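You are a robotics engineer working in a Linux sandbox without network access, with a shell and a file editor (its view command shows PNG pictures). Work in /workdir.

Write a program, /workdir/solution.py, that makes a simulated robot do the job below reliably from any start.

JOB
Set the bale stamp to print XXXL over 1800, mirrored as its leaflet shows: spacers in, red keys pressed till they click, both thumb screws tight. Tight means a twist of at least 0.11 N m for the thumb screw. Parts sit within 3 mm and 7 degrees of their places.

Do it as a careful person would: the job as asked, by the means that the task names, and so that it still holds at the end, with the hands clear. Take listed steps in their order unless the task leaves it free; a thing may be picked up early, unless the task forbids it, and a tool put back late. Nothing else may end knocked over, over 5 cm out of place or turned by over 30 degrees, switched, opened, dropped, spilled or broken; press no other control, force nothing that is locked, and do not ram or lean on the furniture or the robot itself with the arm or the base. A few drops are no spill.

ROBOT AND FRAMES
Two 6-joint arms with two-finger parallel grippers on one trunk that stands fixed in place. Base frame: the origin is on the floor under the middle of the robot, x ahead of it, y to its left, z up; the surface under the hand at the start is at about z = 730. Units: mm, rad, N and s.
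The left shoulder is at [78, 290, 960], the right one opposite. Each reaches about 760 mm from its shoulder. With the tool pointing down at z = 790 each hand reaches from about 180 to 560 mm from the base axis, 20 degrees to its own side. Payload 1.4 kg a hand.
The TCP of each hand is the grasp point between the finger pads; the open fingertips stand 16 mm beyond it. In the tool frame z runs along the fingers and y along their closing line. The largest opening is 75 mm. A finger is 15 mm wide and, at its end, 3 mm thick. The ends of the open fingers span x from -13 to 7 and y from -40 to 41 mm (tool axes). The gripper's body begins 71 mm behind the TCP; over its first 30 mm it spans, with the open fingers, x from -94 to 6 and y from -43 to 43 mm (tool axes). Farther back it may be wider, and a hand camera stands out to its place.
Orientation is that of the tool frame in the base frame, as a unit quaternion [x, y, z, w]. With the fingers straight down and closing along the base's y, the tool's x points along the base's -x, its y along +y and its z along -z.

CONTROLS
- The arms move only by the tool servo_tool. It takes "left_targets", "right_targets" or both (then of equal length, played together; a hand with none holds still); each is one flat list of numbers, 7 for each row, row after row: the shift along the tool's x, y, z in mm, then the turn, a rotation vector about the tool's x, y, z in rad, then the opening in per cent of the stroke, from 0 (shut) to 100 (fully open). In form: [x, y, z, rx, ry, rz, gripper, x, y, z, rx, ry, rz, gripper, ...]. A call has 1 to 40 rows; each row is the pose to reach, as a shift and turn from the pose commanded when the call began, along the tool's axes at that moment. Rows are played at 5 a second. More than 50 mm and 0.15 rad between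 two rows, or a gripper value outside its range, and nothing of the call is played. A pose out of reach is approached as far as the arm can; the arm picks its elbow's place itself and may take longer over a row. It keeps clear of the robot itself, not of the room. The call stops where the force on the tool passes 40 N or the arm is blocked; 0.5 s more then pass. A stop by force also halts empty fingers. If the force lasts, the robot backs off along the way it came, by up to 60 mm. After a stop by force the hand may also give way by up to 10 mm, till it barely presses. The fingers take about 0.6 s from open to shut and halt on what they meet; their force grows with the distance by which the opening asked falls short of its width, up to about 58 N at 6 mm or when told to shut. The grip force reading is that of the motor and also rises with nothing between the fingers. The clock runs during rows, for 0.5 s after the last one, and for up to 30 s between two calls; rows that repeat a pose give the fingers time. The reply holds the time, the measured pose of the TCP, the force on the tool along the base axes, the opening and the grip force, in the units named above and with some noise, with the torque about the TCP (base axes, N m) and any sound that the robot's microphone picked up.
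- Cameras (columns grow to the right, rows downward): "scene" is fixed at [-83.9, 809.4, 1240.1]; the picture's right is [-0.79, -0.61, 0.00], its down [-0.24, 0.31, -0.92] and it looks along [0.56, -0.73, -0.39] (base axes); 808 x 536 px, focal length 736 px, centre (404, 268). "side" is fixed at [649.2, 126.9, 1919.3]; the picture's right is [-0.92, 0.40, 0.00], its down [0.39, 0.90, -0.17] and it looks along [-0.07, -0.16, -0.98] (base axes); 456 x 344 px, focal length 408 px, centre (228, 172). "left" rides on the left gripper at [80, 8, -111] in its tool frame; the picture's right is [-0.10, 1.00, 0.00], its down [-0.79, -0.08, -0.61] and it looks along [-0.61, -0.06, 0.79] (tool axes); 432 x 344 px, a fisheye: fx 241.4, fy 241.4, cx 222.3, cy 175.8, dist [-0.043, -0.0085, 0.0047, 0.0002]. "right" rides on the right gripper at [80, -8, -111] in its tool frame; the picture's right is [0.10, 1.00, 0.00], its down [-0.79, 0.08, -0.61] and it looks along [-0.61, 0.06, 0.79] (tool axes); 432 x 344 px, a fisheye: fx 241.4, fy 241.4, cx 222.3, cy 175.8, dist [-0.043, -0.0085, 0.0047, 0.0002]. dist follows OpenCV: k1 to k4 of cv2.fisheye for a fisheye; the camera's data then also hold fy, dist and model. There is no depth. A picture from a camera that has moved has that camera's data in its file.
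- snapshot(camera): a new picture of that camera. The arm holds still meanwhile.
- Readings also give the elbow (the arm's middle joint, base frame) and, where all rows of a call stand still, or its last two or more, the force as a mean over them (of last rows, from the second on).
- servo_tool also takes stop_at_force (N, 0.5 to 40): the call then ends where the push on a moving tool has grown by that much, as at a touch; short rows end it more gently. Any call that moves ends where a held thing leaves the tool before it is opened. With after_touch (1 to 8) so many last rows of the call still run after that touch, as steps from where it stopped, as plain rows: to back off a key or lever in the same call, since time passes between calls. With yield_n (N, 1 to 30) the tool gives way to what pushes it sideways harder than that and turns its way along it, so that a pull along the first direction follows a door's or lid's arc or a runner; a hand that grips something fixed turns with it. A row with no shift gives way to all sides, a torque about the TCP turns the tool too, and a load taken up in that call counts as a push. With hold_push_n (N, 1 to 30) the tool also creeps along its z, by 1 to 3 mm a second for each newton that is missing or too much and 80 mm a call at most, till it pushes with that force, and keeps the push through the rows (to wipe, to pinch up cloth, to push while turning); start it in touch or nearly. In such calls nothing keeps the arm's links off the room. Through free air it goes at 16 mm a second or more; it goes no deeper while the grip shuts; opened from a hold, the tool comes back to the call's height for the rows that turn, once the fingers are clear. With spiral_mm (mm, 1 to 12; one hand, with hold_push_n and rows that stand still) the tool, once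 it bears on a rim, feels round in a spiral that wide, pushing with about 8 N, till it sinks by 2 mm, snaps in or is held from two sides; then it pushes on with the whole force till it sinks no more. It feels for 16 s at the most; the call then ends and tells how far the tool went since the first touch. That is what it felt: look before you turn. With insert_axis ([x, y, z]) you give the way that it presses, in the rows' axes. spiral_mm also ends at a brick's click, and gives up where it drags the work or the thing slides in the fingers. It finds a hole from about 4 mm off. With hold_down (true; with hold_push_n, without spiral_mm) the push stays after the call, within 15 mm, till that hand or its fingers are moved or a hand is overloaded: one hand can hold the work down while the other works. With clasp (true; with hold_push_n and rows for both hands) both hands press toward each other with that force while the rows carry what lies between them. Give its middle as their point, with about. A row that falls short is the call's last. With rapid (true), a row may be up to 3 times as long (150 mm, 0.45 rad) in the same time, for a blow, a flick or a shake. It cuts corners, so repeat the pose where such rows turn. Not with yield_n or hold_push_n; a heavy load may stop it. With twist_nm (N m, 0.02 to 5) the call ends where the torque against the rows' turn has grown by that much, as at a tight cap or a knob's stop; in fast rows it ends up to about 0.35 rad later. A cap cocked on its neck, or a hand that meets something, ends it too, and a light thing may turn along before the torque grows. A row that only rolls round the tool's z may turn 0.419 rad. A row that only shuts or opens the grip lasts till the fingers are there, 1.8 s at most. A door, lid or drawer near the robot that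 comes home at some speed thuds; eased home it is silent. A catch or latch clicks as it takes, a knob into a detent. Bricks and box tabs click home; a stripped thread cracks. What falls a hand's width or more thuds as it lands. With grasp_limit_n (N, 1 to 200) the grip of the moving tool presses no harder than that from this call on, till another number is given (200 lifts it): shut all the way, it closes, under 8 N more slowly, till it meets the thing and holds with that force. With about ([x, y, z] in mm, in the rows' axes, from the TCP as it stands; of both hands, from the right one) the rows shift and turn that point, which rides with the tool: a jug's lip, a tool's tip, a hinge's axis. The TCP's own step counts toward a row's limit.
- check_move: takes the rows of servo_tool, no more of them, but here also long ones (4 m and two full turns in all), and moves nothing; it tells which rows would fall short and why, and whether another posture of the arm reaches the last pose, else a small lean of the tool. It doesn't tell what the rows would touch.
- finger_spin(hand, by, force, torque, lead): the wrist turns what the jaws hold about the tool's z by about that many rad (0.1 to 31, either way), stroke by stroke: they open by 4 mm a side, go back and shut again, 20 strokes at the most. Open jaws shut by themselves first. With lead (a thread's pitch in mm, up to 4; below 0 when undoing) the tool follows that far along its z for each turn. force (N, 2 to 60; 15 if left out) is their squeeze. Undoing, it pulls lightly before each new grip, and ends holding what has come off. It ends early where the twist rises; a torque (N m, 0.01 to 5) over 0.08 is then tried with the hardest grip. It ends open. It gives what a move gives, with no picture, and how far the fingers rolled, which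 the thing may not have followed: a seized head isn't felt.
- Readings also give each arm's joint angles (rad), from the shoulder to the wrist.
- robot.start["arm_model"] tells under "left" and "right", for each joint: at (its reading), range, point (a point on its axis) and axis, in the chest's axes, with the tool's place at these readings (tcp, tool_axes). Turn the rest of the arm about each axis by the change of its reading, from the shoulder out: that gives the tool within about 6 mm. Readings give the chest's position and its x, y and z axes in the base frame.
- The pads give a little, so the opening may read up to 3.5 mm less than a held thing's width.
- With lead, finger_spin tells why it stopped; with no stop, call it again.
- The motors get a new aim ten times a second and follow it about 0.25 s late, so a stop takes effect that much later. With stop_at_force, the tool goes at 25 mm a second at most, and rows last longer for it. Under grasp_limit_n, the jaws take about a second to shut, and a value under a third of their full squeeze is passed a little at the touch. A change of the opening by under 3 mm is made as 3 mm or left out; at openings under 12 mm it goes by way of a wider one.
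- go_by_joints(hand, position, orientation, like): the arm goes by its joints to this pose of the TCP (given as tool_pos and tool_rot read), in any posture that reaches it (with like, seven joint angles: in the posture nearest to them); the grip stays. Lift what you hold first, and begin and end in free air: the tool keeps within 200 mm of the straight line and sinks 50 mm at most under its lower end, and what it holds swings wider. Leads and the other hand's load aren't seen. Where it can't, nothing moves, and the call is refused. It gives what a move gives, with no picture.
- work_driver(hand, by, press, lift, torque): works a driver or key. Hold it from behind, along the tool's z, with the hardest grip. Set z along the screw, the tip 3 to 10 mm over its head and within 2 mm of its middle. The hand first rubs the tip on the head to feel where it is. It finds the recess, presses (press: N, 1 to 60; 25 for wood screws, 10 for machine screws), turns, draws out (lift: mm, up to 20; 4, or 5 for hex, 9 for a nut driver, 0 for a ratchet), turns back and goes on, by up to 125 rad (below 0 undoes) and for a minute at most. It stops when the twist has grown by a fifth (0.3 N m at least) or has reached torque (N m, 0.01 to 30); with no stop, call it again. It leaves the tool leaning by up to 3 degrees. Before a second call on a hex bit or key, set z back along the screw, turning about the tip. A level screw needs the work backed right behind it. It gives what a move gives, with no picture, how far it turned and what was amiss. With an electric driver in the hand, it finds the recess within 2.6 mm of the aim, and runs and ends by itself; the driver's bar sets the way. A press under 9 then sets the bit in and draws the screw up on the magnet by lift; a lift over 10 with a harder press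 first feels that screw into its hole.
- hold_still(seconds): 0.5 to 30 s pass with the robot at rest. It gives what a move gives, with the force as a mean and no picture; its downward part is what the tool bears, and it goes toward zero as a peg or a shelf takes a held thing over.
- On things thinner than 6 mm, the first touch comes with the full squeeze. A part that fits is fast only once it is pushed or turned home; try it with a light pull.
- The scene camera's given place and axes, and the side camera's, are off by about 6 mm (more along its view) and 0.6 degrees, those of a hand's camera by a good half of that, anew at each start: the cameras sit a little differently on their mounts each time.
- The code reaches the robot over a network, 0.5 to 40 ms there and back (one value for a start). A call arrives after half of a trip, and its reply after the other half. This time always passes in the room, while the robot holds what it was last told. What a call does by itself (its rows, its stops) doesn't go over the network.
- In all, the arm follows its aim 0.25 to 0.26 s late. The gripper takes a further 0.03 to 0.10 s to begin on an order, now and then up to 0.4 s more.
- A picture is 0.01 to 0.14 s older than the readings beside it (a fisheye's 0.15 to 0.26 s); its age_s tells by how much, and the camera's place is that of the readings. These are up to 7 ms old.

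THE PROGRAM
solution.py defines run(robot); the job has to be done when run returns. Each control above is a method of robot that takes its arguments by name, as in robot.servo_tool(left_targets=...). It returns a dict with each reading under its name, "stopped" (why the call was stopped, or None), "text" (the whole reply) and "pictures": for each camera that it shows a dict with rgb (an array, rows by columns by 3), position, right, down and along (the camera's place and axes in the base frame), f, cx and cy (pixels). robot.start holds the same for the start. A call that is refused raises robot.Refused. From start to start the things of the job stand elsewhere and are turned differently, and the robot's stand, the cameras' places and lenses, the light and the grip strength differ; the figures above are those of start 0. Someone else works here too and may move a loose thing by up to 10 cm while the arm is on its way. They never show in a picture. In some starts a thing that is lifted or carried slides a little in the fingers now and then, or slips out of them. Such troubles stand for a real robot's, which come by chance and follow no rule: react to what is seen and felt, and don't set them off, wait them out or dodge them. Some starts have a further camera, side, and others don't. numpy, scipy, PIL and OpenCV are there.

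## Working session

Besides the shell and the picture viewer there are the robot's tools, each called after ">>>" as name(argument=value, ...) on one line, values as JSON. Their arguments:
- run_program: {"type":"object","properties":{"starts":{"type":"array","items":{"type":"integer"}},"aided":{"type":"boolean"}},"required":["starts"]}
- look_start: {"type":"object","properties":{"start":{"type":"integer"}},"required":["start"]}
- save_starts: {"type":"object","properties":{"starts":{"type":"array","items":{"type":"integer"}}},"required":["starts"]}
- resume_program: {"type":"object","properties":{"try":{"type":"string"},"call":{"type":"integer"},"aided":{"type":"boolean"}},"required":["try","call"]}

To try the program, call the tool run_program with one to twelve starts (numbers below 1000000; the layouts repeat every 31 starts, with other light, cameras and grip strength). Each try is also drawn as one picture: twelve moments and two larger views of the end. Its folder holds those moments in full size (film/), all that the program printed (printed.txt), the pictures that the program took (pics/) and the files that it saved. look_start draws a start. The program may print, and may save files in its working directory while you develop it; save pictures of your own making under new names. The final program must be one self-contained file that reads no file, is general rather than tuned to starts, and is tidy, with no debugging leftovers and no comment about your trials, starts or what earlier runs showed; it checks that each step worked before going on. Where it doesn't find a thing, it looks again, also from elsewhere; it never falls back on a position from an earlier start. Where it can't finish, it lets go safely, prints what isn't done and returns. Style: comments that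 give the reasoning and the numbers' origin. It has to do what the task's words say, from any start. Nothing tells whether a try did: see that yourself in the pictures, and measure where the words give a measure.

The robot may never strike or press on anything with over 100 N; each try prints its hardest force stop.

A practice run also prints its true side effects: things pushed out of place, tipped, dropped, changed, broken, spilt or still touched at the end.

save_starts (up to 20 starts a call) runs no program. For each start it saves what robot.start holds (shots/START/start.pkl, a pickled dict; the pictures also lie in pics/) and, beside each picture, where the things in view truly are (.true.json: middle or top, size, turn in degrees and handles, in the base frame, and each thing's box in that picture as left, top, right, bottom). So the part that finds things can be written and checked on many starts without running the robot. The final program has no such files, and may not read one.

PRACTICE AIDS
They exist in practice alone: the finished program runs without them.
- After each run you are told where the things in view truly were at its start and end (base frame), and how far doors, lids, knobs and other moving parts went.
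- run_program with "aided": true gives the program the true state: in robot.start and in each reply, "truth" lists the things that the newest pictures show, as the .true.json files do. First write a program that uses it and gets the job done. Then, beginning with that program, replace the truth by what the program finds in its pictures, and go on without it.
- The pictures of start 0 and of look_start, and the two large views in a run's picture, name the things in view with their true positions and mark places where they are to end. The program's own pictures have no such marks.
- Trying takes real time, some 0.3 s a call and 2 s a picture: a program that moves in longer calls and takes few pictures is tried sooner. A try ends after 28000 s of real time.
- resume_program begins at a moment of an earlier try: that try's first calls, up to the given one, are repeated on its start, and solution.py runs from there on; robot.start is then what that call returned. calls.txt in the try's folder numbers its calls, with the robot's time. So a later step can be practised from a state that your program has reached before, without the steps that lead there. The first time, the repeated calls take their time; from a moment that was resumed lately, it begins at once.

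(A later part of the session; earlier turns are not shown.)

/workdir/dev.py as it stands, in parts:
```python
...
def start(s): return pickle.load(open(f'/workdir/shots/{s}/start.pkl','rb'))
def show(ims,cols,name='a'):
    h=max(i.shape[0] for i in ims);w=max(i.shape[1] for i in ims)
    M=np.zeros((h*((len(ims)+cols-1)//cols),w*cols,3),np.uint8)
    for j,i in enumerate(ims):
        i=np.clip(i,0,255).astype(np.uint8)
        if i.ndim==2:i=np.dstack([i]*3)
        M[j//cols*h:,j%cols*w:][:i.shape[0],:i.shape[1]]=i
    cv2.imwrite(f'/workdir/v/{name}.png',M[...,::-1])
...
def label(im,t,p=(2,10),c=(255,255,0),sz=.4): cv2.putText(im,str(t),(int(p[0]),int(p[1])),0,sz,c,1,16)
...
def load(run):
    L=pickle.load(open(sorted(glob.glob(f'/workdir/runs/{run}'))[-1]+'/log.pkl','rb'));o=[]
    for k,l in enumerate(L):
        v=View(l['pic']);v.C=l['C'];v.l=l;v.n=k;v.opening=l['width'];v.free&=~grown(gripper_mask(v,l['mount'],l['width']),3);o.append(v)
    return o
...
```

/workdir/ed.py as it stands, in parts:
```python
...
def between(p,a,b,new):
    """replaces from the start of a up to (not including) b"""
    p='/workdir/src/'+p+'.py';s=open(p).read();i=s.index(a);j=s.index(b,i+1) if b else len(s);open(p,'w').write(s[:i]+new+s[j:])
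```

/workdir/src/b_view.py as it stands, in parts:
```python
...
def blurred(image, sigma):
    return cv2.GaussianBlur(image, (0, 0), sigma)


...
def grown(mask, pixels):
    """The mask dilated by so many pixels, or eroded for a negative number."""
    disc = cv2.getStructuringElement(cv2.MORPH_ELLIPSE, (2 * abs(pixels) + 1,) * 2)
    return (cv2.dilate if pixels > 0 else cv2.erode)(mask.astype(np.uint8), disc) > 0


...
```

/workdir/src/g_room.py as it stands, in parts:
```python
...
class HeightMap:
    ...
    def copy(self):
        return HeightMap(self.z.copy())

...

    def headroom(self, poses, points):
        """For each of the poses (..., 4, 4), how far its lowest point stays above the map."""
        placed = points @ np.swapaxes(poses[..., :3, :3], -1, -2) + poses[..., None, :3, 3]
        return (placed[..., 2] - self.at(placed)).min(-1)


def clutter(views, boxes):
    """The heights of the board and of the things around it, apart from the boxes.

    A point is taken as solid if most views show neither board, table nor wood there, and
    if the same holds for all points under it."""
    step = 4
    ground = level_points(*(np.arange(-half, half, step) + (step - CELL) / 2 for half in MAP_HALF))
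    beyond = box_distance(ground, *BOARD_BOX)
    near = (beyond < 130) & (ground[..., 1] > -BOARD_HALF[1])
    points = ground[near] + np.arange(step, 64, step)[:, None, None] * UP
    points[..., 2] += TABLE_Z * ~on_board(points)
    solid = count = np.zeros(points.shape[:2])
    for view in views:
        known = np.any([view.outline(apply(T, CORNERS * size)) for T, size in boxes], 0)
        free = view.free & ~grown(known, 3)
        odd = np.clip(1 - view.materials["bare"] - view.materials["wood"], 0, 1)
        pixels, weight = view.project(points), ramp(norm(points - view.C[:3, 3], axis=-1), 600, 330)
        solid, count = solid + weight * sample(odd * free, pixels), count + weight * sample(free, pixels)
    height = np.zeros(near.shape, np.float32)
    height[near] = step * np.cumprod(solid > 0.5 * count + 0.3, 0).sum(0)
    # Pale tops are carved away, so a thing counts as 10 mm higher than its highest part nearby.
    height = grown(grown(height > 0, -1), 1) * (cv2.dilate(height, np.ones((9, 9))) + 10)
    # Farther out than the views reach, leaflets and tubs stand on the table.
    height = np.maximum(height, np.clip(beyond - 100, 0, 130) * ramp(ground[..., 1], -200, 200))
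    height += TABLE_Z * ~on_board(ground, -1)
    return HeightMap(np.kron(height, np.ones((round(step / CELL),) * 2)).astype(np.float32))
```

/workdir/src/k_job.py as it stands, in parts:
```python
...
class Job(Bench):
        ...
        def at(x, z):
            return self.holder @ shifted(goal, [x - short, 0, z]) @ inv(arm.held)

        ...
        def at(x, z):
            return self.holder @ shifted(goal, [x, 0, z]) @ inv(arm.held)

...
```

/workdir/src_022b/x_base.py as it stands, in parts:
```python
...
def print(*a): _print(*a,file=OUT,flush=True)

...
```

```bash
cd /workdir && cat src/k_job.py
```

```text
# ======================================================================================
# The job
# ======================================================================================

def seats():
    """Each part's kind and pose in the holder, in the leaflet's order: the upper row's types,
    the lower row's, the spacers, the keys and the screws."""
    blocks = []
    for row, y in zip(ROWS, ROW_Y):
        x = CHANNEL_HALF[0]
        for kind in row:
            width, _, height = SHAPES[kind].size
            if kind == "key":
                x = width - CHANNEL_HALF[0]
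            blocks.append(Slot(kind, pose([x - width / 2, y, PLATE_TOP + height / 2])))
            x -= width
    blocks.sort(key=lambda slot: {"spacer": 1, "key": 2}.get(slot.kind, 0))
    return blocks + [Slot("screw", pose([x, 0, SCREW_ENTERED])) for x in BOSS_X]


SEATS = seats()
BEFORE = [None, 0, 1, 2, None, 4, 5, 6, 3, 7, 8, 9]  # the seat of each block's neighbour toward the handle
LOCKED_BY = {10: range(0, 4), 11: range(4, 8)}  # the seats of the types that each key locks in
SLACK = 2.0  # a closed-up row ends this far short of its key
PAD_GIVE = 1.1  # the opening reads this much less than a held block's width
LEVER = np.array([1, 1, 1, 0, 0, 100])  # turns a gap between the holder's poses into mm at its ends
HOVER = 40.0  # from this high over a grip, the camera sees the part between the fingers


class Job(Bench):
    def __init__(self, robot):
        super().__init__(robot)
        self.drags_left, self.brought = 3, None  # the holder's pose when it had been brought near
        self.misfits = collections.Counter()

    def slot(self, seat):
        return Slot(SEATS[seat].kind, self.holder @ SEATS[seat].T)

    def seated(self, seat):
        return next((part for part in self.parts if part.seat == seat), None)

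    def loose(self):
        return [part for part in self.parts if part.seat is None and part.kind not in BYSTANDERS]

    def undone(self):
        """The seats that are empty, or whose screw is not tight yet."""
        return [seat for seat, (kind, _) in enumerate(SEATS)
                if not self.seated(seat) or (kind == "screw" and not self.seated(seat).fast)]

    def step(self):
        """Does the next thing that the state of the bench calls for."""
        if self.stale:
            self.recover()
            return self.survey()
        if self.drags_left == 0 and norm(gap(self.brought, self.holder) * LEVER) > 40:
            self.drags_left = 2
        # Strays come off the holder: the uppermost first, and a row from its open end.
        for part in sorted(self.loose(), key=lambda part: part.place @ (self.holder[:3, 0] - 3 * UP)):
            if self.on_holder(part.place) and self.put_aside(part, holder_boxes(self.holder)):
                return None
        if self.drags_left:
            return self.bring_holder()
        seat = self.undone()[0]
        return self.tighten(self.seated(seat)) if self.seated(seat) else self.fill(seat)

    # ---- Choosing what to move ----

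    def fill(self, seat):
        """Makes one transfer toward filling the seat."""
        slot = self.slot(seat)
        parts = [part for part in self.loose() if part.kind == slot.kind]
        if not parts and slot.kind in TYPE_WIDTH:
            parts = [part for part in self.loose() if part.kind in ("wide", "narrow")]
        if not parts:
            for part in [part for part in self.parts if part.seat is None]:
                if part.shape.material == SHAPES[slot.kind].material and part.kind != "stand":
                    self.forget(part)  # one of them may have been misread
            raise Trouble(f"no loose {slot.kind} was found")
        plans = []
        for part in parts:
            heights = self.obstacles(part)
            transfer = plan_transfer(self.arms, part, slot, heights, heights if part.doubtful else None)
            plans += [(transfer, part)] if transfer else []
        if plans:
            transfer, part = min(plans, key=lambda plan: plan[0].cost)
            if transfer.final and seat in LOCKED_BY:
                self.proofread(LOCKED_BY[seat])
            return self.transfer(transfer, part, seat, inv(slot.T) @ transfer.goal)
        for other in sorted(self.loose(), key=lambda other: norm(other.place - parts[0].place))[1:4]:
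            if norm(other.place - parts[0].place) < 90 and self.put_aside(other, [(parts[0].T, (120, 120, 120))]):
                return None
        self.distrust(parts[0])
        raise Trouble(f"the {slot.kind} cannot be gripped where it lies")

    def put_aside(self, part, boxes, holder=None):
        """Moves a part out of the boxes, if it can be gripped, to where it is handy for later."""
        keep_off = HeightMap()
        for box in boxes:
            keep_off.add(*box)
        seat = next((seat for seat in SEATS if seat.kind == part.kind), SEATS[0])
        slot = Slot(seat.kind, (self.holder if holder is None else holder) @ seat.T)
        transfer = plan_transfer(self.arms, part, slot, self.obstacles(part), keep_off)
        if transfer:
            self.transfer(transfer, part)
        return transfer is not None

    def bring_holder(self):
        fixed = [part for part in self.parts if part.kind in BYSTANDERS]
        way, in_the_way = plan_drag(self.arms, self.holder, fixed, self.loose())
        say("drag", gap(way[0], way[-1]), [p.kind for p in in_the_way])  # DEV
        self.brought = self.holder
        if len(way) == 1:
            self.drags_left = 0
        elif not in_the_way:
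            self.drag(way)
        elif not any(self.put_aside(part, [box for T in way for box in holder_boxes(T)[:2]], way[-1])
                     for part in in_the_way):
            self.drags_left -= 1
            raise Trouble("the holder's way cannot be cleared")

    # ---- Handling ----

    def drag(self, way):
        """Slides the holder over the board through the poses of the way."""
        aboard = [part for part in self.parts if part.seat is not None]
        _, arm, tool, opening, width = drag_grip(self.arms, way, self.obstacles(*aboard, holder=False))
        self.drags_left -= 1
        if arm is None:
            raise Trouble("the holder cannot be gripped")
        self.go(arm, raised(self.holder @ tool, HOVER), opening=opening)
        self.check_holder(self.look(arm))
        if abs(self.close_on(arm, self.holder @ tool) - width) > 3:
            raise Trouble("the fingers did not close on the holder")
        tool = inv(self.holder) @ arm.tool
        way = [self.holder, *way[1:]]
        arm.glide([nudged(A, gap(A, B) * k / 5) @ tool for A, B in zip(way, way[1:]) for k in range(1, 6)])
        rep(arm, "dragged")  # DEV
        arm.glide([arm.tool] * 2)  # takes the strain off, so that the hand does not spring on
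        self.put_holder(slid(self.holder, gap(self.holder, arm.tool @ inv(tool))[[0, 1, 5]]))
        self.let_go(arm, opening)
        self.check_holder(self.look(arm, 6))
        self.brought = self.holder
        if norm(gap(self.holder, way[-1]) * LEVER) < 15:
            self.drags_left = 0

    def check_holder(self, view):
        """Makes sure that the view has found the holder, by a wider search if need be."""
        if view.holder_share < 0.5:
            self.locate(view, 10)
        if view.holder_share < 0.4:
            raise Trouble("the holder is not where it was")
        return view

    def close_on(self, arm, tool):
        """Comes down to the tool pose and shuts the fingers. Returns the width that they hold,
        or 0 if they came down on something."""
        if self.stale:
            raise Trouble("a part has been moved")
        if arm.land(tool, 28, free=False)[2] > 4.5 or not arm.exact:
            return 0.0
        arm.grip(0, 5)
        rep(arm, "shut")  # DEV
        return arm.width + PAD_GIVE

    def let_go(self, arm, opening):
        """Opens the fingers and rises to where the camera sees what they have left."""
        arm.relax()
        arm.part = None
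        arm.grip(opening, 4)
        self.go(arm, raised(arm.tool, HOVER))

    def transfer(self, transfer, part, seat=None, turn=None):
        """Carries out a transfer; a final one ends in the seat, with that turn about its z."""
        arm = transfer.grip.arm
        say("transfer", part.kind, part.place, part.T[:3, 2], arm.hand, "%.2f" % transfer.cost, transfer.final, "tilt %.0f" % (-np.arcsin(transfer.grip.tool[2, 0]) / DEG), transfer.goal[:3, 3], transfer.goal[:3, 2])  # DEV
        arm.failures.append(transfer.grip.tool)  # until the transfer has worked
        if not self.take(part, transfer.grip):
            self.unload(arm)
        elif not transfer.final:
            self.put_down(arm, transfer.goal)
        elif part.kind == "screw":
            self.set_screw(arm, SEATS[seat].T @ turn, seat)
        else:
            self.set_block(arm, SEATS[seat].T @ turn, seat)
        arm.failures.pop()

    def take(self, part, grip):
        """Looks at the part from just above the grip, and grips it where it then is. Returns
        whether it is held as planned."""
        arm, planned = grip.arm, inv(grip.tool) @ part.T
        self.go(arm, raised(grip.tool, HOVER), opening=grip.opening)
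        T, score = part.refitted([self.look(arm)], self.boxes(part))
        say("refit", gap(part.T, T), "%.2f" % score)  # DEV
        part.T = pose(T[:3, 3], part.T[:3, :3]) if part.shape.round and abs(T[2, 2]) > 0.95 else T
        width = self.close_on(arm, part.T @ inv(planned)) if score > GLIMPSED else 0.0
        held = between_pads(part, inv(arm.tool) @ part.T, width)
        if held is None:
            self.distrust(part)
            raise Trouble(f"the {part.kind} could not be gripped as it was seen")
        arm.part, arm.held = part, held
        return norm(gap(planned, held)[3:]) < 8 * DEG

    def carry(self, arm, T):
        """Takes the held part to the pose T in free air. Returns a view, by which it also finds
        how the part has slid between the pads; that shows only across the line of sight."""
        self.go(arm, T @ inv(arm.held))
        view = self.look(arm)
        across = unit(np.cross(arm.held[:3, 3] - arm.mount()[:3, 3], [0, 1, 0]))
        slides = np.arange(-7, 7.1, 0.25)
        poses = np.array([shifted(arm.held, slide * across) for slide in slides])
        scores = rating([view], arm.part.shape, arm.tool @ poses, []) - 0.012 * np.abs(slides)
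        say("in hand [%.2f %.2f %.2f]" % (slides[scores.argmax()], scores[28], scores.max()))  # DEV
        arm.held = poses[scores.argmax()]
        return view

    def put_down(self, arm, goal):
        part = arm.part
        self.carry(arm, raised(goal, 30))
        off = arm.land(raised(goal, 0.7) @ inv(arm.held), 25, free=False)
        rep(arm, "down")  # DEV
        if off[2] > 7 and not self.stale:
            self.fixed.add(goal, (30, 30, 30))
            raise Trouble(f"the {part.kind} came down on something")
        part.T = settled(part.shape, arm.tool @ arm.held)
        self.let_go(arm, arm.width + 14)
        view = self.look(arm)
        T, part.score = part.refitted([view], self.boxes(part))
        say("put", gap(part.T, T), "%.2f" % part.score)  # DEV
        part.T = T
        if part.score < GLIMPSED:
            self.distrust(part)
            raise Trouble(f"the {part.kind} did not come to rest as it was put down")
        self.study(part, [view])

    def unload(self, arm):
        """Puts the held part down on a free spot nearby, as level as the hand can tilt it."""
        spots, costs = parking_costs([arm], self.obstacles(), HeightMap())
        slants = np.arccos(np.abs((PINCHINGS[0] @ arm.held)[:, 2, :3]).max(1).clip(0, 1))
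        cost = costs[0] + norm(spots - arm.tool[:3, 3], axis=1)[:, None, None] / 1000 + 3 * slants
        s, h, t = np.unravel_index(cost.argmin(), cost.shape)
        self.put_down(arm, resting(arm.part.shape, (PINCHINGS[h, t] @ arm.held)[:3, :3], spots[s], 0))

    def set_block(self, arm, goal, seat):
        """Lowers the block short of its neighbour and slides it up to that, which also presses
        any gap in the row shut. A key has no such room in the channel, so it slides up while
        it is still over the wall; then it is pressed home in the same grip."""
        part, depth = arm.part, WALL_TOP - PLATE_TOP
        is_key = part.kind == "key"
        short = 0 if BEFORE[seat] is None else min(overhang(part.kind, inv(arm.held)), 5)
        short, back, level = (-SLACK, -12, depth + 4) if is_key else (short, -7 + short / 5, 2)

        def at(x, z):
            return self.holder @ shifted(goal, [x - short, 0, z]) @ inv(arm.held)

        def off():
            return gap(goal, inv(self.holder) @ arm.tool @ arm.held)[:3] + [short, 0, 0]

        arm.sounds = ""
        for _ in range(3):
            self.check_holder(self.carry(arm, at(back, 29) @ arm.held))
            arm.land(at(back, level), 27 - level, free=False)
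            rep(arm, "in %s" % off())  # DEV
            if off()[2] > level + 4.5:
                continue
            # Sideways the hand gives 3 mm a newton, so it is aimed beyond its place until the
            # readings, which lead it by the gears' play, are 1.5 mm past it.
            beyond = 3
            arm.glide([at(x, level) for x in np.linspace(back, beyond, 6)[1:]])
            while off()[0] < 1.5 and beyond < (12 if is_key else 6):
                beyond += 3
                arm.glide([at(beyond - 1.5, level), at(beyond, level)])
            rep(arm, "slid %s %d %.1f" % (off(), beyond, short))  # DEV
            beyond = beyond if is_key else 1.5
            arm.glide([at(beyond, z) for z in np.arange(level - 1, -1.1, -2)])
            rep(arm, "down %s" % off())  # DEV
            if off()[2] < depth / 2 and (not is_key or self.press_home(arm, goal)):
                break
        else:
            self.misfits[seat] += 1
            if self.misfits[seat] % 2 == 0 and BEFORE[seat] is not None:
                self.distrust(self.seated(BEFORE[seat]))  # it is set anew, even if it looks right
            raise Trouble(f"the {part.kind} did not go home")
        part.T, part.seat, part.fast = self.holder @ goal, seat, is_key
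        self.let_go(arm, 32)
        self.check_block(part, [self.check_holder(self.look(arm))])

    def check_block(self, part, views):
        if not (part.fast or self.stands(part, views) or self.stands(part, self.over_holder(part.place))):
            self.distrust(part)
            raise Trouble(f"the {part.kind} does not stand in its channel")

    def over_holder(self, place):
        return [self.check_holder(view) for view in self.close_up(place, UP)]

    def stands(self, part, views):
        """Whether the views show a block upright in its seat, or up to 8 mm short of it."""
        boxes = self.boxes(part)
        if part.kind in TYPE_WIDTH:
            faces = [self.slot(part.seat).T @ pose([x, 0, 12]) for x in (0, -5)]
            best = max(read_face(views, face, boxes)[0][part.kind, 0] for face in faces)
            say("stands", part.kind, "%.2f" % best)  # DEV
            return best > 0.6
        upright, *toppled = (rating(views, part.shape, np.array([
            resting(part.shape, self.holder[:3, :3] @ ry(-pitch * DEG), part.place + x * self.holder[:3, 0], PLATE_TOP + z)
            for x in np.arange(-16 if pitch else -8, 3, 0.5) for z in (0, 1.5)]), boxes).max()
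            for pitch in (0, 45, 60, 75, 90))
        say("stands", part.kind, "%.2f %.2f" % (upright, max(toppled)))  # DEV
        return upright > max(max(toppled) - 0.09, 0.25)

    def proofread(self, seats):
        """Reads the types in those seats once more, from right above."""
        types = [self.seated(seat) for seat in seats]
        views = self.over_holder(np.mean([part.place for part in types], 0))
        for part in types:
            self.check_block(part, views)

    def press_home(self, arm, goal):
        """Draws the held key back against the channel's end, as it latches only there, and
        presses it down. Each 3 mm of aim add about 4 N; the click comes at 12 to 20 N."""
        def at(x, z):
            return self.holder @ shifted(goal, [x, 0, z]) @ inv(arm.held)

        arm.glide([at(x, 0) for x in (2, 0, -1.5, -3)])
        for depth in range(3, 40, 3):
            if "snap" in arm.sounds or not arm.exact or arm.reply[f"{arm.hand}_contact_force"][2] > 30:
                break
            arm.play([arm.joints_for(at(-3, rest - depth)) + arm.lead for rest in (2, 1, 0, 0)])
        rep(arm, "press %d" % depth)  # DEV
        arm.relax()
        return "snap" in arm.sounds

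    def set_screw(self, arm, goal, seat):
        """Dabs the screw's tip on the boss until it sinks into the hole, by 3.3 mm to where the
        thread begins. The head hides the tip, which is in doubt mostly along the pads."""
        screw = arm.part
        for dabs in ([(0, 0), (0, 0), (1.5, 0), (-1.5, 0), (0, 1.5), (0, -1.5)],
                     [(0, 0), (3, 0), (-3, 0), (1.5, 1.5), (-1.5, -1.5), (1.5, -1.5), (-1.5, 1.5), (0, 3), (0, -3)]):
            self.check_holder(self.carry(arm, raised(self.holder @ goal, 18)))
            tool = self.holder @ goal @ inv(arm.held)
            for ahead, aside in dabs:
                tried = shifted(tool, ahead * np.cross(tool[:3, 1], UP) + aside * tool[:3, 1] - 1.5 * UP)
                off = arm.land(tried, free=False)
                rep(arm, "screw in %s" % off)  # DEV
                # On the rim the tool not only stays higher; the soft wrist also buckles aside.
                if off[2] + max(norm(off[:2]) - 1, 0) < 3.3:
                    screw.T, screw.seat = self.holder @ goal, seat
                    self.let_go(arm, 38)
                    score = screw.refitted([self.look(arm)], self.boxes(screw), TUMBLING / 3)[1]
                    say("screw stands %.2f" % score)  # DEV
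                    if score < GLIMPSED:
                        self.distrust(screw)
                        raise Trouble("a screw did not stay in its hole")
                    return
        raise Trouble("a screw did not go into its hole")

    def tighten(self, screw):
        """Turns the screw in, stroke by stroke, until two strokes in a row show it tight."""
        def at(heading):
            return tool_pose(screw.place + HEAD_GRIP * UP, heading)

        tools, heights = np.array([at(heading) for heading in HEADINGS]), self.obstacles(screw)
        runs = [longest_run((arm.ease(tools) > 0.03) & (arm.ease(raised(tools, 30)) > 0)
                            & (heights.headroom(raised(tools, -6), hand_points(arm.hand, 38, 2)) > 0))
                for arm in self.arms]
        (first, count), arm = max(zip(runs, self.arms), key=lambda pair: pair[0][1])
        sweep = min((count - 1) // 2 * 2, 12) * HEADINGS[1]
        start = (first + (count - 1) / 2) * HEADINGS[1] + sweep / 2
        say("tighten", arm.hand, start / DEG, sweep / DEG)  # DEV
        if sweep <= 0:
            raise Trouble("a screw is out of reach")
        self.go(arm, raised(at(start), 16), opening=38)
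        turned, stops = 0.0, 0
        while turned < 8 * 2 * np.pi and stops < 5:  # it takes 6 turns of 1 mm
            self.check_holder(self.look(arm))
            arm.land(at(start), free=False)
            arm.grip(0, 4)
            if not 22 < arm.width < 24.2:  # an upright head reads 23.1 to 23.8, a cocked one more
                break
            near_home = screw.place[2] < SCREW_HOME + 1.2
            angles = np.linspace(0, sweep, int(sweep / (0.06 if near_home else 0.13)) + 2)[1:]
            free = arm.glide([raised(at(start - a), -a / (2 * np.pi)) for a in angles], twist_nm=0.25)
            stroke = sweep / 2 + wrapped(start - sweep / 2 - yaw_of(arm.tool) - np.pi)
            rep(arm, "stroke %.0f %s" % (stroke / DEG, (1e3 * (arm.q - arm.goal)).round()))  # DEV
            turned += stroke
            stops = 0 if free else 1 + stops * (stroke < 40 * DEG)
            screw.T[2, 3] = max(screw.place[2] - stroke / (2 * np.pi), SCREW_HOME)
            if stops > 1 and near_home:
                say("tight after %.2f" % (turned / 2 / np.pi))  # DEV
                screw.fast = True
                self.let_go(arm, 38)
                self.check_holder(self.look(arm, 5))
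                return
            arm.relax()
            arm.grip(38, 3)
            if free:
                back = [arm.joints_for(raised(at(start - a), 22)) for a in np.linspace(sweep, 0, int(sweep / 0.13) + 2)]
                arm.land(raised(at(start), 14), 8, way=back)
            else:
                self.go(arm, raised(at(start), 16))
        self.misfits[screw.seat] += 1
        if self.misfits[screw.seat] % 2 == 0:
            self.distrust(screw)  # its thread has not caught, so it is set anew
        raise Trouble("a screw did not get tight")

    def recover(self):
        """After a trouble: frees the hand, putting down what it holds."""
        arm = self.working
        if arm and arm.part:
            self.unload(arm)
        elif arm and arm.opening == 0 and arm.width > 3:
            self.let_go(arm, arm.width + 10)


def run(robot):
    # A spoilt picture can leave a fit without a solution; that counts as a trouble too.
    troubles = (Trouble, robot.Refused, ValueError, cv2.error)
    job, patience = Job(robot), 15
    for _ in range(200):
        if not job.undone() or not patience:
            break
        try:
            job.step()
        except troubles as trouble:
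            say("TROUBLE", trouble, "" if isinstance(trouble, Trouble) else traceback.format_exc())  # DEV
            print(f"Looking again, as {trouble}.")
            job.stale, patience = True, patience - 1
    for finish in (job.recover, job.recover, *(functools.partial(job.park, arm) for arm in job.arms)):
        with contextlib.suppress(*troubles):
            finish()
    say("undone", job.undone())  # DEV
    left = ", ".join(SEATS[seat].kind for seat in job.undone())
    print(f"Not done: {left}." if left else "The stamp is set, its keys have clicked and its screws are tight.")
```

```bash
cd /workdir && cat dev.py ov.py lg.sh tru.py resurvey.py ed.py lint.py; ls runs | tail -15; du -sh runs; df -h . | tail -1
```

```text
import os
os.environ['OMP_NUM_THREADS']='1';os.environ['OPENBLAS_NUM_THREADS']='1'
import glob,pickle,json,time,sys
for _f in sorted(glob.glob('/workdir/src/[a-w]_*.py')): exec(compile(open(_f).read(),_f,'exec'))
np.set_printoptions(precision=2,suppress=True,linewidth=200)
def start(s): return pickle.load(open(f'/workdir/shots/{s}/start.pkl','rb'))
def show(ims,cols,name='a'):
    h=max(i.shape[0] for i in ims);w=max(i.shape[1] for i in ims)
    M=np.zeros((h*((len(ims)+cols-1)//cols),w*cols,3),np.uint8)
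    for j,i in enumerate(ims):
        i=np.clip(i,0,255).astype(np.uint8)
        if i.ndim==2:i=np.dstack([i]*3)
        M[j//cols*h:,j%cols*w:][:i.shape[0],:i.shape[1]]=i
    cv2.imwrite(f'/workdir/v/{name}.png',M[...,::-1])
def big(rgb,s): return cv2.resize(np.clip(rgb,0,255).astype(np.uint8),None,fx=s,fy=s,interpolation=cv2.INTER_CUBIC)
def dots(im,px,s,c=(255,0,0),r=1):
    for p in np.reshape(px,(-1,2)): cv2.circle(im,tuple(int(v) for v in np.round(((p+.5)*s-.5)*16)),int(r*16),c,-1,16,4)
def label(im,t,p=(2,10),c=(255,255,0),sz=.4): cv2.putText(im,str(t),(int(p[0]),int(p[1])),0,sz,c,1,16)
SH={'figure eight type':'8','figure nought type':'0','figure one type':'1','figure seven type':'7','letter l type':'L','letter m type':'M','letter x type':'X','locking key':'key','spacer block':'spacer','thumb screw':'screw'}
BOARDS=pickle.load(open('/workdir/boards.pkl','rb'))
def load(run):
    L=pickle.load(open(sorted(glob.glob(f'/workdir/runs/{run}'))[-1]+'/log.pkl','rb'));o=[]
    for k,l in enumerate(L):
        v=View(l['pic']);v.C=l['C'];v.l=l;v.n=k;v.opening=l['width'];v.free&=~grown(gripper_mask(v,l['mount'],l['width']),3);o.append(v)
    return o
def truths(views,s):
    W=BOARDS[s%31];d={}
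    for v in views:
        for t in v.l['truth'] or []:
            if t['name'] in SH:
                p=apply(inv(W),t['centre'])
                for k in list(d):
                    if norm(d[k]['p']-p)<8: del d[k]
                d[t['name'],tuple(p.round())]=dict(kind=SH[t['name']],p=p,yaw=t['yaw']*DEG-yaw_of(W),tilt=t['tilt'],size=t['size'],n=v.n,ft=t['foot_top_z'])
    return list(d.values())
from dev import *
# ov.py run cols scale crop idx... : views with the believed holder and parts drawn in
run=sys.argv[1];V=load(run);cols=int(sys.argv[2]);s=float(sys.argv[3]);x0,y0,x1,y1=eval(sys.argv[4]);o=[]
for k in sys.argv[5:]:
    v=V[int(k)];l=v.l;im=big(l['pic']['rgb'][y0:y1,x0:x1]*1.15,s);label(im,k+' '+l['tag'])
    P=lambda p:v.project(p)-[x0,y0]
    if l['H'] is not None: dots(im,P(apply(l['H'],np.vstack([PLATE_OUTLINE,WALL_EDGES]).mean(1))),s,(255,255,0),.7)
    for kind,T,seat in l['parts']: dots(im,P(apply(T,SHAPES[kind].corners)),s,(0,255,0),1)
    if l['held']: dots(im,P(apply(l['tool']@l['held'][1],SHAPES[l['held'][0]].corners)),s,(255,0,255),1)
    o.append(im)
show(o,cols)
#!/bin/bash
# lg.sh run from to : the log between two looks, without tours
awk -v a=$2 -v b=$3 '/^  look /{n=$2} n>=a&&n<=b' runs/$1/out.txt | grep -v ' tour \|^still\|^survey' | sed -E 's/ M \[[^]]*\]//; s/  +/ /g; s/\[ /[/g; s/(\.[0-9])[0-9]\]/\1]/g' | cut -c1-${4:-130}
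from dev import *
run=sys.argv[1];L=pickle.load(open(f'runs/{run}/log.pkl','rb'));W=BOARDS[int(run.split('start')[1])%31]
for k in sys.argv[3:]:
    l=L[int(k)];print(k,l['tag'],[(SH[t['name']],apply(inv(W),t['centre']).round().tolist(),t['yaw'],t['tilt']) for t in l['truth'] if SH.get(t['name']) in sys.argv[2].split(',')])
from dev import *
# resurvey.py run first : repeats find_parts on a logged tour, from the seated parts on
def say(*a): pass
def metal(v,H):
    m=np.any([v.outline(apply(T,CORNERS*z)) for T,z in holder_boxes(H)],0);v.materials['slate']=np.minimum(v.materials['slate'],1-grown(m,2)*ramp(v.grey,100,135))
def bench(l,keep=lambda k,T,seat:seat is not None):
    B=object.__new__(Job);B.holder=l['H'];B.arms=[];B.slabs=lambda:l['slab'];B.parts=[];B.fixed=HeightMap()
    for k,T,seat in l['parts']:
        if keep(k,T,seat): p=Part(k,T,1);p.seat=seat;B.parts.append(p)
    return B
if __name__=='__main__':
    import dev;dev.say=say
    run,a=sys.argv[1],int(sys.argv[2]);drop=eval(sys.argv[3]) if len(sys.argv)>3 else []
    V=[v for v in load(run)[a:a+14] if v.l['tag']=='tour'][:12];B=bench(V[-1].l,lambda k,T,s:s is not None and s not in drop)
    for v in V: metal(v,B.holder)
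    t=time.time();F=(setattr(B,"visit",lambda *a:False),(kn:=list(B.parts)),B.find_parts(V,[]),B.lying(*kn))[-1];tr=truths(V,int(run.split('start')[1]))
    for p in F:
        m=min(tr,key=lambda t:norm(t['p']-p.place));d=norm(m['p']-p.place)
        if p.kind!='stand' and(d>2.5 or m['tilt']>3 or B.on_holder(p.place) or np.abs(p.T[2,:3]).max()<.99): print(p.kind,p.place.round(),'%.2f'%p.score,'slant %.0f'%np.degrees(np.arccos(min(1,np.abs(p.T[2,:3]).max()))),'|',m['kind'],'%.1f'%d,m['tilt'])
    print(len(F),{m:B.missing(m) for m in STOCK},round(time.time()-t),'s')
def sub(p,a,b,n=1):
    p='/workdir/src/'+p+'.py';s=open(p).read();assert a in s,(p,a);assert n!=1 or s.count(a)==1,(p,a,s.count(a));open(p,'w').write(s.replace(a,b))
def between(p,a,b,new):
    """replaces from the start of a up to (not including) b"""
    p='/workdir/src/'+p+'.py';s=open(p).read();i=s.index(a);j=s.index(b,i+1) if b else len(s);open(p,'w').write(s[:i]+new+s[j:])
# crude undefined-name and unused-name check
import ast,sys,builtins,symtable,re
src=open('/workdir/solution.py').read();tree=ast.parse(src)
top=symtable.symtable(src,'s','exec');G={s.get_name() for s in top.get_symbols() if s.is_assigned() or s.is_imported() or s.is_namespace()}
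def walk(t):
    for s in t.get_symbols():
        n=s.get_name()
        if s.is_global() and s.is_referenced() and n not in G and not hasattr(builtins,n): print('undefined',n,'in',t.get_name())
    for c in t.get_children(): walk(c)
walk(top)
names=set(G)|{n.name for n in ast.walk(tree) if isinstance(n,ast.FunctionDef)}|{n.attr for n in ast.walk(tree) if isinstance(n,ast.Attribute) and isinstance(n.ctx,ast.Store)}
for n in sorted(names):
    if len(re.findall(r'\b'+n+r'\b',src))<2 and not n.startswith('__'): print('unused',n)
022_start30
022_start7
022_start9
023_start17
024_start17
025_start31
025_start35
025_start37
025_start38
025_start40
025_start42
025_start47
025_start48
025_start52
025_start54
4.5G	runs
/dev/vda        252G  6.6G   75G   9% /
```

```bash
cd /workdir && ls runs/025_start47; tail -25 runs/025_start47/out.txt | cut -c1-220; cat runs/025_start47/printed.txt | tail -5; tail -3 runs/025_start47/calls.txt
```

```text
calls.txt
film
film.png
out.txt
pics
printed.txt
solution.py
transfer screw [216.38 181.72   2.2 ] [-0.09  1.    0.  ] right 4.26 False tilt 38 [35.  75.  12.2] [-1.  0.  0.]
    land r take h12 off [ 0.5 -0.2  3.7] lag [ 0 -4 -5 18  9 12] [-1.3, -0.5, 0.8] [0.16 1.04 1.08 0.29 1.65 0.01]
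  look 125 r take [0.32 0.38 1.22] 0.59 0.17 [74.41  0.69 18.76] 
refit [ 0.05  0.02  0.   -0.   -0.   -0.04] 0.67
    land r close_on h28 off [0.  0.5 3.9] lag [  1  -2 -12  24   9   7] [-1.1, -0.1, 1.0] [0.17 1.12 1.09 0.21 1.68 0.04]
  shut r 1392.6 at [216.37 182.85  15.71] F [-0.7, -0.2, 4.6] M [-0.01, 0.09, -0.02] w 23.0
    land r carry h12 off [-0.3  1.4  3. ] lag [  1   3 -19  22  12   6] [-0.8, 0.1, 0.9] [ 0.4   1.13  0.85  0.8   0.99 -1.14]
  look 126 r carry [0.5  0.57 2.23] 0.73 0.51 [74.97  1.29 19.03] 
in hand [-1.25 0.40 0.54]
  down r 1402.8 at [33.69 74.64 28.45] F [-2.3, -0.8, -0.2] M [0.0, 0.01, -0.04] w 23.0
  look 127 r put_down [-0.11 -0.55  0.68] 0.56 0.48 [75.14  1.37 18.96] 
put [-0.54  3.22  0.    0.   -0.   -0.04] 0.55
step at call 556
transfer screw [34.77 77.93 12.2 ] [-1.    0.03 -0.  ] left 3.11 False tilt 50 [105.   -75.    11.15] [-0.02  0.07  1.  ]
  look 128 l take [ 0.01 -0.72 -0.04] 0.80 0.67 [74.33  1.33 18.81] 
refit [ 1.37 -0.87  0.    0.   -0.   -0.07] 0.41
    land l close_on h28 off [0.3 1.2 3. ] lag [ 2 -6  1  8 13 12] [0.6, 0.5, 0.4] [ 0.43  1.39  0.55  0.81  0.8  -1.03]
  shut l 1427.0 at [22.76 78.51 22.48] F [1.9, -1.2, 1.8] M [0.02, 0.01, 0.02] w 23.4
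  look 129 l carry [ 0.45 -0.7   0.8 ] 0.85 0.60 [74.53  1.26 18.92] 
in hand [-1.50 0.40 0.73]
  down l 1438.1 at [107.93 -85.47  26.17] F [-1.0, 2.5, 0.9] M [0.02, -0.01, -0.01] w 23.4
    land l let_go h12 off [0.7 0.9 3.7] lag [ 0 -4 -6 14 10 13] [1.0, -0.6, 0.2] [ 1.15  1.04  1.16  0.79  2.21 -1.72]
  look 130 l put_down [ 0.14 -0.71  0.2 ] 0.85 0.62 [74.41  1.28 18.91] 
put [ 1.38 -0.46  0.   -0.    0.   -0.23] 0.72
step at call 568
113 Looking again, as the holder is not where it was.
566 1440.5 s servo_tool
567 1443.9 s servo_tool
568 1443.9 s snapshot
```

```bash
cd /workdir && cat > e1.py <<'EOF'
from ed import *
between('g_room','    def headroom','\n\ndef clutter','''    def headroom(self, poses, points):
        """For each of the poses (..., 4, 4), how far its lowest point stays above the map."""
        if len(poses) > 1000:  # in halves, to save memory
            return np.concatenate([self.headroom(half, points) for half in np.array_split(poses, 2)])
        placed = points @ np.swapaxes(poses[..., :3, :3], -1, -2) + poses[..., None, :3, 3]
        return (placed[..., 2] - self.at(placed)).min(-1)
''')
EOF
python e1.py; grep -v '^  look' runs/025_start37/out.txt | cut -c1-330 | head -60
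```

```text
step at call 0
    land l look_from h12 off [ 0.4 -1.1 -4.5] lag [0 2 3 7 9 8] [0.6, -0.6, 0.1] [ 0.09  0.94  1.    0.75  1.02 -0.82]
    land l look_from h12 off [-0.3  0.6 -3.4] lag [ 1  9 -8 11  9  9] [4.2, 0.0, 0.0] [0.17 0.87 0.92 1.14 1.61 0.18]
    land r look_from h12 off [ 0.3  0.1 -4.2] lag [-1  3  4  3  6  5] [2.7, 0.6, -0.4] [0.15 0.78 1.09 1.13 1.55 0.13]
    land l look_from h12 off [ 0.2 -1.  -2.9] lag [ 2  5 -1  6  9 10] [1.4, -2.3, -1.1] [ 1.01  1.13  0.88  1.28  1.66 -0.54]
    land l look_from h12 off [-0.1 -0.2 -4. ] lag [-1  5  1  5  6  7] [3.1, -1.1, 0.9] [ 0.26  0.9   0.88  1.36  1.57 -1.83]
ring [-1.2 -1.2]
survey spacer(156,-77)0.67 spacer(-165,-159)0.55 key(314,-6)0.71 1(-270,59)0.53 screw(203,154)0.68 8(-280,-31)0.46 X(82,-109)0.49 M(-65,-50)0.41 key(275,-99)0.67 X(48,-57)0.38 stand(244,100)0.67 stand(245,20)0.63 screw(237,-163)0.54 seated []
step at call 83
drag [100.   -70.     0.     0.     0.     0.44] ['X']
transfer X [ 47.59 -56.57  12.  ] [0. 0. 1.] right 1.07 False tilt 0 [  -0. -125.   12.] [0. 0. 1.]
refit [-0.08 -0.34  0.    0.    0.   -0.01] 0.64
  shut r 315.6 at [ 47.67 -56.37  24.69] F [1.5, 0.2, 4.2] M [-0.04, -0.03, 0.03] w 20.9
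in hand [-0.75 0.55 0.61]
  down r 323.4 at [   0.23 -123.21   25.55] F [-1.6, -1.3, 0.2] M [-0.05, -0.02, 0.02] w 20.9
put [-0.97 -0.11  0.   -0.    0.    0.  ] 0.65
step at call 95
drag [100.   -70.     0.     0.     0.     0.44] []
  shut r 342.6 at [20.3  31.93 28.95] F [-3.8, -1.1, 2.8] M [-0.18, -0.37, -0.06] w 39.4
  dragged r 353.9 at [116.92 -25.78  30.54] F [3.7, 1.5, -1.2] M [0.07, 0.21, -0.16] w 39.4
step at call 106
transfer X [  81.82 -108.96   12.  ] [0. 0. 1.] right 0.19 True tilt 0 [114.72  36.89  20.  ] [0. 0. 1.]
refit [-0.24  0.05  0.    0.    0.   -0.01] 0.69
  shut r 373.4 at [  79.77 -107.77   27.96] F [0.1, -1.0, -0.3] M [-0.04, 0.02, -0.04] w 20.9
in hand [-0.50 0.59 0.62]
  in [-7.49 -0.48  2.21] r 383.0 at [105.93  32.47  38.45] F [-0.5, -1.0, 0.0] M [-0.02, 0.05, -0.02] w 20.9
  slid [0.89 0.7  0.95] 6 0.0 r 385.8 at [113.3   37.1   37.22] F [1.8, 2.6, 0.6] M [0.04, 0.0, -0.05] w 20.9
  down [-0.62 -1.14 -0.32] r 386.9 at [112.55  34.84  35.93] F [-1.9, 0.2, 5.2] M [0.0, 0.02, 0.03] w 20.9
stands X 0.80
step at call 120
transfer X [  -1.04 -124.39   12.  ] [0. 0. 1.] right 0.19 True tilt 0 [96.4  28.75 20.  ] [0. 0. 1.]
gone? X [  -1.04 -124.39   12.  ] 0.0 1.0
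refit [-2.67  2.22  0.   -0.    0.    0.26] 0.04
TROUBLE the X could not be gripped as it was seen 
step at call 122
    land r look_from h12 off [ 0.6 -1.  -4.3] lag [2 3 5 3 4 7] [2.7, 2.3, 1.1] [0.15 0.77 1.09 1.12 1.56 0.13]
    land l look_from h12 off [0.3 0.7 4.3] lag [ 1 -5 -6 15  5  6] [0.1, -0.3, 0.6] [ 0.46  0.98  1.2  -0.01  1.73  0.13]
    land l look_from h12 off [ 1.4 -1.6 -2.5] lag [ 3 -2  3 10  6 10] [-0.4, 1.1, -0.1] [0.86 1.06 1.01 0.31 2.24 0.6 ]
    land l look_from h12 off [ 1.3 -0.2 -4.6] lag [ 2  0 12 -1  5  8] [3.2, -1.8, -0.2] [ 0.26  0.9   0.89  1.35  1.57 -1.83]
    land l look_from h12 off [-1.3  0.3  2.8] lag [ 0 -6 -2  9  8 13] [-0.4, 0.6, -0.1] [0.29 1.09 0.94 1.05 1.41 1.88]
ring [1.2 1.2]
survey spacer(156,-77)0.67 spacer(-165,-159)0.55 key(314,-6)0.71 1(-270,59)0.53 screw(203,154)0.68 8(-280,-31)0.46 M(-65,-50)0.41 key(275,-99)0.67 stand(244,100)0.67 stand(245,20)0.63 screw(237,-163)0.54 X(67,-152)0.50 seated [0]
step at call 196
transfer X [  66.58 -152.4    12.  ] [0. 0. 1.] right 0.19 True tilt 0 [96.3  28.84 20.  ] [0. 0. 1.]
refit [-0.26  0.28  0.    0.    0.   -0.02] 0.63
  shut r 693.4 at [  64.49 -152.62   29.16] F [-0.6, -0.8, 2.7] M [0.03, 0.02, 0.0] w 20.9
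in hand [-0.75 0.55 0.62]
  in [-6.64 -0.19  3.2 ] r 701.3 at [88.25 24.8  40.76] F [-0.6, 0.6, 0.4] M [-0.03, 0.04, -0.08] w 20.9
  slid [0.93 0.8  1.3 ] 6 0.0 r 704.1 at [95.05 28.84 38.9 ] F [2.3, 2.3, -0.1] M [-0.01, 0.0, -0.06] w 20.9
  down [-1.14 -0.76 -1.12] r 705.2 at [93.63 26.57 36.46] F [2.2, 1.7, 7.1] M [0.01, 0.03, 0.0] w 20.9
stands X 0.79
step at call 211
TROUBLE no loose X was found 
step at call 211
    land r look_from h12 off [ 1.  -0.6 -3. ] lag [ 3  2  4  4 10  8] [2.5, 0.9, -0.1] [0.15 0.77 1.09 1.12 1.57 0.13]
    land l look_from h12 off [ 0.3 -0.3 -4.3] lag [ 0  1  8  0  5 12] [1.8, -1.6, -1.2] [0.17 0.86 0.95 1.12 1.61 0.18]
    land l look_from h12 off [ 1.5 -1.2 -4.6] lag [ 1  5 -1 10  9  8] [1.1, 0.0, -0.1] [-0.15  1.19  0.7   1.19  1.42  1.96]
    land l look_from h12 off [ 0.1  1.2 -3.3] lag [  2  11 -12  11   8  10] [2.0, -0.1, 0.1] [ 0.26  0.91  0.86  1.36  1.57 -1.82]
    land l look_from h12 off [ 0.4  0.3 -3.2] lag [  2  12 -11  13   5   7] [3.5, -0.9, -0.3] [0.46 0.91 0.87 1.36 1.57 0.21]
ring [-1.2 -1.2]
```

```bash
cd /workdir && cat > t32.py <<'EOF'
from dev import *
L=pickle.load(open('/tmp/l37.pkl','rb'))
for k,l in enumerate(L): print(k,l['cam'][0],l['tag'],end=' | ')
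o=[]
for k in map(int,sys.argv[1:]):
    im=L[k]['pic']['rgb'].copy();label(im,k);o.append(im)
show(o,3)
EOF
python t32.py 0 2 4 6 8 10 12 13 14
```

```text
0 l tour | 1 l tour | 2 l tour | 3 l tour | 4 l tour | 5 l tour | 6 r tour | 7 r tour | 8 r tour | 9 r tour | 10 r tour | 11 r tour | 12 l visit | 13 l visit | 14 l visit | 15 l visit | 16 l visit | 17 l visit | 18 l visit | 19 l visit | 20 l visit | 21 r visit | 22 r tour | 23 r tour | 24 r tour | 25 r tour | 26 r tour | 27 r tour | 28 l tour | 29 l tour | 30 l tour | 31 l tour | 32 l tour | 33 l tour | 34 l study | 35 l study | 36 r take | 37 r carry | 38 r put_down | 39 r drag | 40 r drag | 41 r take | 42 r carry | 43 r set_block | 44 r take | 45 r tour | 46 r tour | 47 r tour | 48 r tour | 49 r tour | 
```

View /workdir/v/a.png

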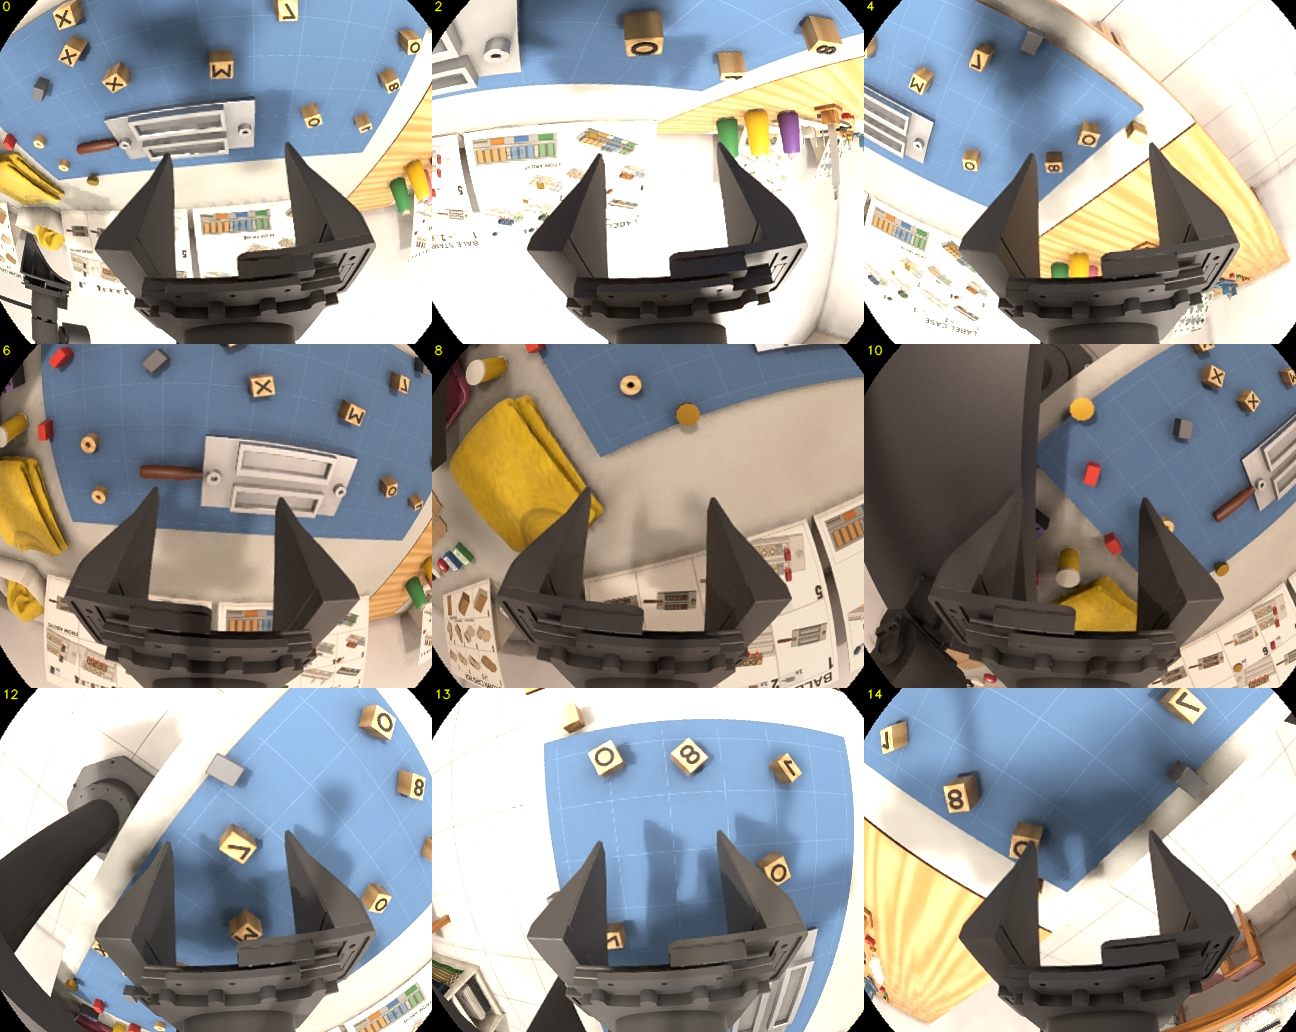

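```bash
cd /workdir && cat > t33.py <<'EOF'
from dev import *
for d in sorted(glob.glob('shots/*'),key=lambda d:int(d.split('/')[1])):
    if not os.path.exists(d+'/start.pkl'): continue
    s=pickle.load(open(d+'/start.pkl','rb'));o=[]
    for c in('left','right'):
        rgb=np.asarray(s['pictures'][c]['rgb'],np.float32);soft=blurred(rgb,1)
        b=grown((soft[...,2]>1.28*soft[...,0])&(soft[...,2]>45),-3)
        o.append('%s %.2f'%(np.median(rgb[b],0).astype(int) if b.any() else None,(soft[...,:2].min(2)>245).mean()))
    print(d[6:],*o,end=' ||| ')
EOF
python t33.py
```

```text
0 [ 82 107 136] 0.01 [ 82 112 149] 0.02 ||| 1 [ 95 124 155] 0.02 [ 78 107 144] 0.00 ||| 2 [ 62  81 103] 0.00 [ 73  92 117] 0.01 ||| 3 [ 59  82 104] 0.00 [ 63  86 113] 0.00 ||| 4 [ 68  92 120] 0.00 [ 64  88 117] 0.00 ||| 5 [ 82 112 147] 0.06 [ 72  92 115] 0.01 ||| 6 [ 63  91 122] 0.00 [ 76 103 137] 0.00 ||| 7 [ 97 130 168] 0.01 [ 84 114 152] 0.00 ||| 8 [ 93 121 153] 0.00 [ 81  98 120] 0.00 ||| 9 [ 99 127 160] 0.00 [ 89 117 150] 0.01 ||| 10 [ 72  97 127] 0.00 [ 63  88 116] 0.01 ||| 11 [ 75 102 131] 0.00 [ 84 113 144] 0.00 ||| 12 [ 65  82 104] 0.00 [ 71  87 108] 0.00 ||| 13 [ 64  82 103] 0.00 [ 63  84 109] 0.00 ||| 14 [ 73  90 115] 0.00 [62 76 95] 0.00 ||| 15 [ 64  84 111] 0.00 [ 67  90 122] 0.00 ||| 16 [ 60  82 108] 0.00 [53 72 95] 0.00 ||| 17 [ 62  83 104] 0.00 [ 67  83 103] 0.00 ||| 18 [ 59  82 110] 0.00 [ 58  79 105] 0.00 ||| 19 [ 61  77 101] 0.00 [ 65  86 115] 0.00 ||| 20 [ 71  96 123] 0.00 [ 76  99 128] 0.01 ||| 21 [ 63  84 115] 0.00 [ 79 100 131] 0.00 ||| 22 [ 79 102 127] 0.00 [ 73  98 123] 0.00 ||| 23 [ 76 105 150] 0.00 [ 79 107 151] 0.00 ||| 24 [ 69  85 107] 0.00 [ 66  83 108] 0.00 ||| 25 [ 72  98 137] 0.00 [ 84 113 153] 0.03 ||| 26 [101 126 153] 0.01 [ 81 101 125] 0.00 ||| 27 [ 65  87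 115] 0.00 [ 70  96 128] 0.00 ||| 28 [ 59  80 105] 0.00 [ 61  85 114] 0.00 ||| 29 [ 77 101 130] 0.00 [ 84 112 143] 0.00 ||| 30 [ 69  93 124] 0.00 [ 61  80 103] 0.00 ||| 31 [ 91 129 173] 0.03 [ 72 101 141] 0.00 ||| 32 [ 69  92 120] 0.00 [ 71  86 111] 0.00 ||| 33 [ 73  97 130] 0.00 [ 72 100 132] 0.01 ||| 34 [ 74  95 121] 0.00 [ 77 103 135] 0.02 ||| 35 [ 85 111 147] 0.00 [ 80 110 145] 0.01 ||| 36 [ 76  92 111] 0.00 [ 66  85 107] 0.00 ||| 37 [132 166 205] 0.28 [ 94 113 137] 0.00 ||| 38 [ 72  90 111] 0.00 [ 75  99 129] 0.00 ||| 44 [ 71  89 114] 0.00 [ 66  82 103] 0.00 ||| 
```

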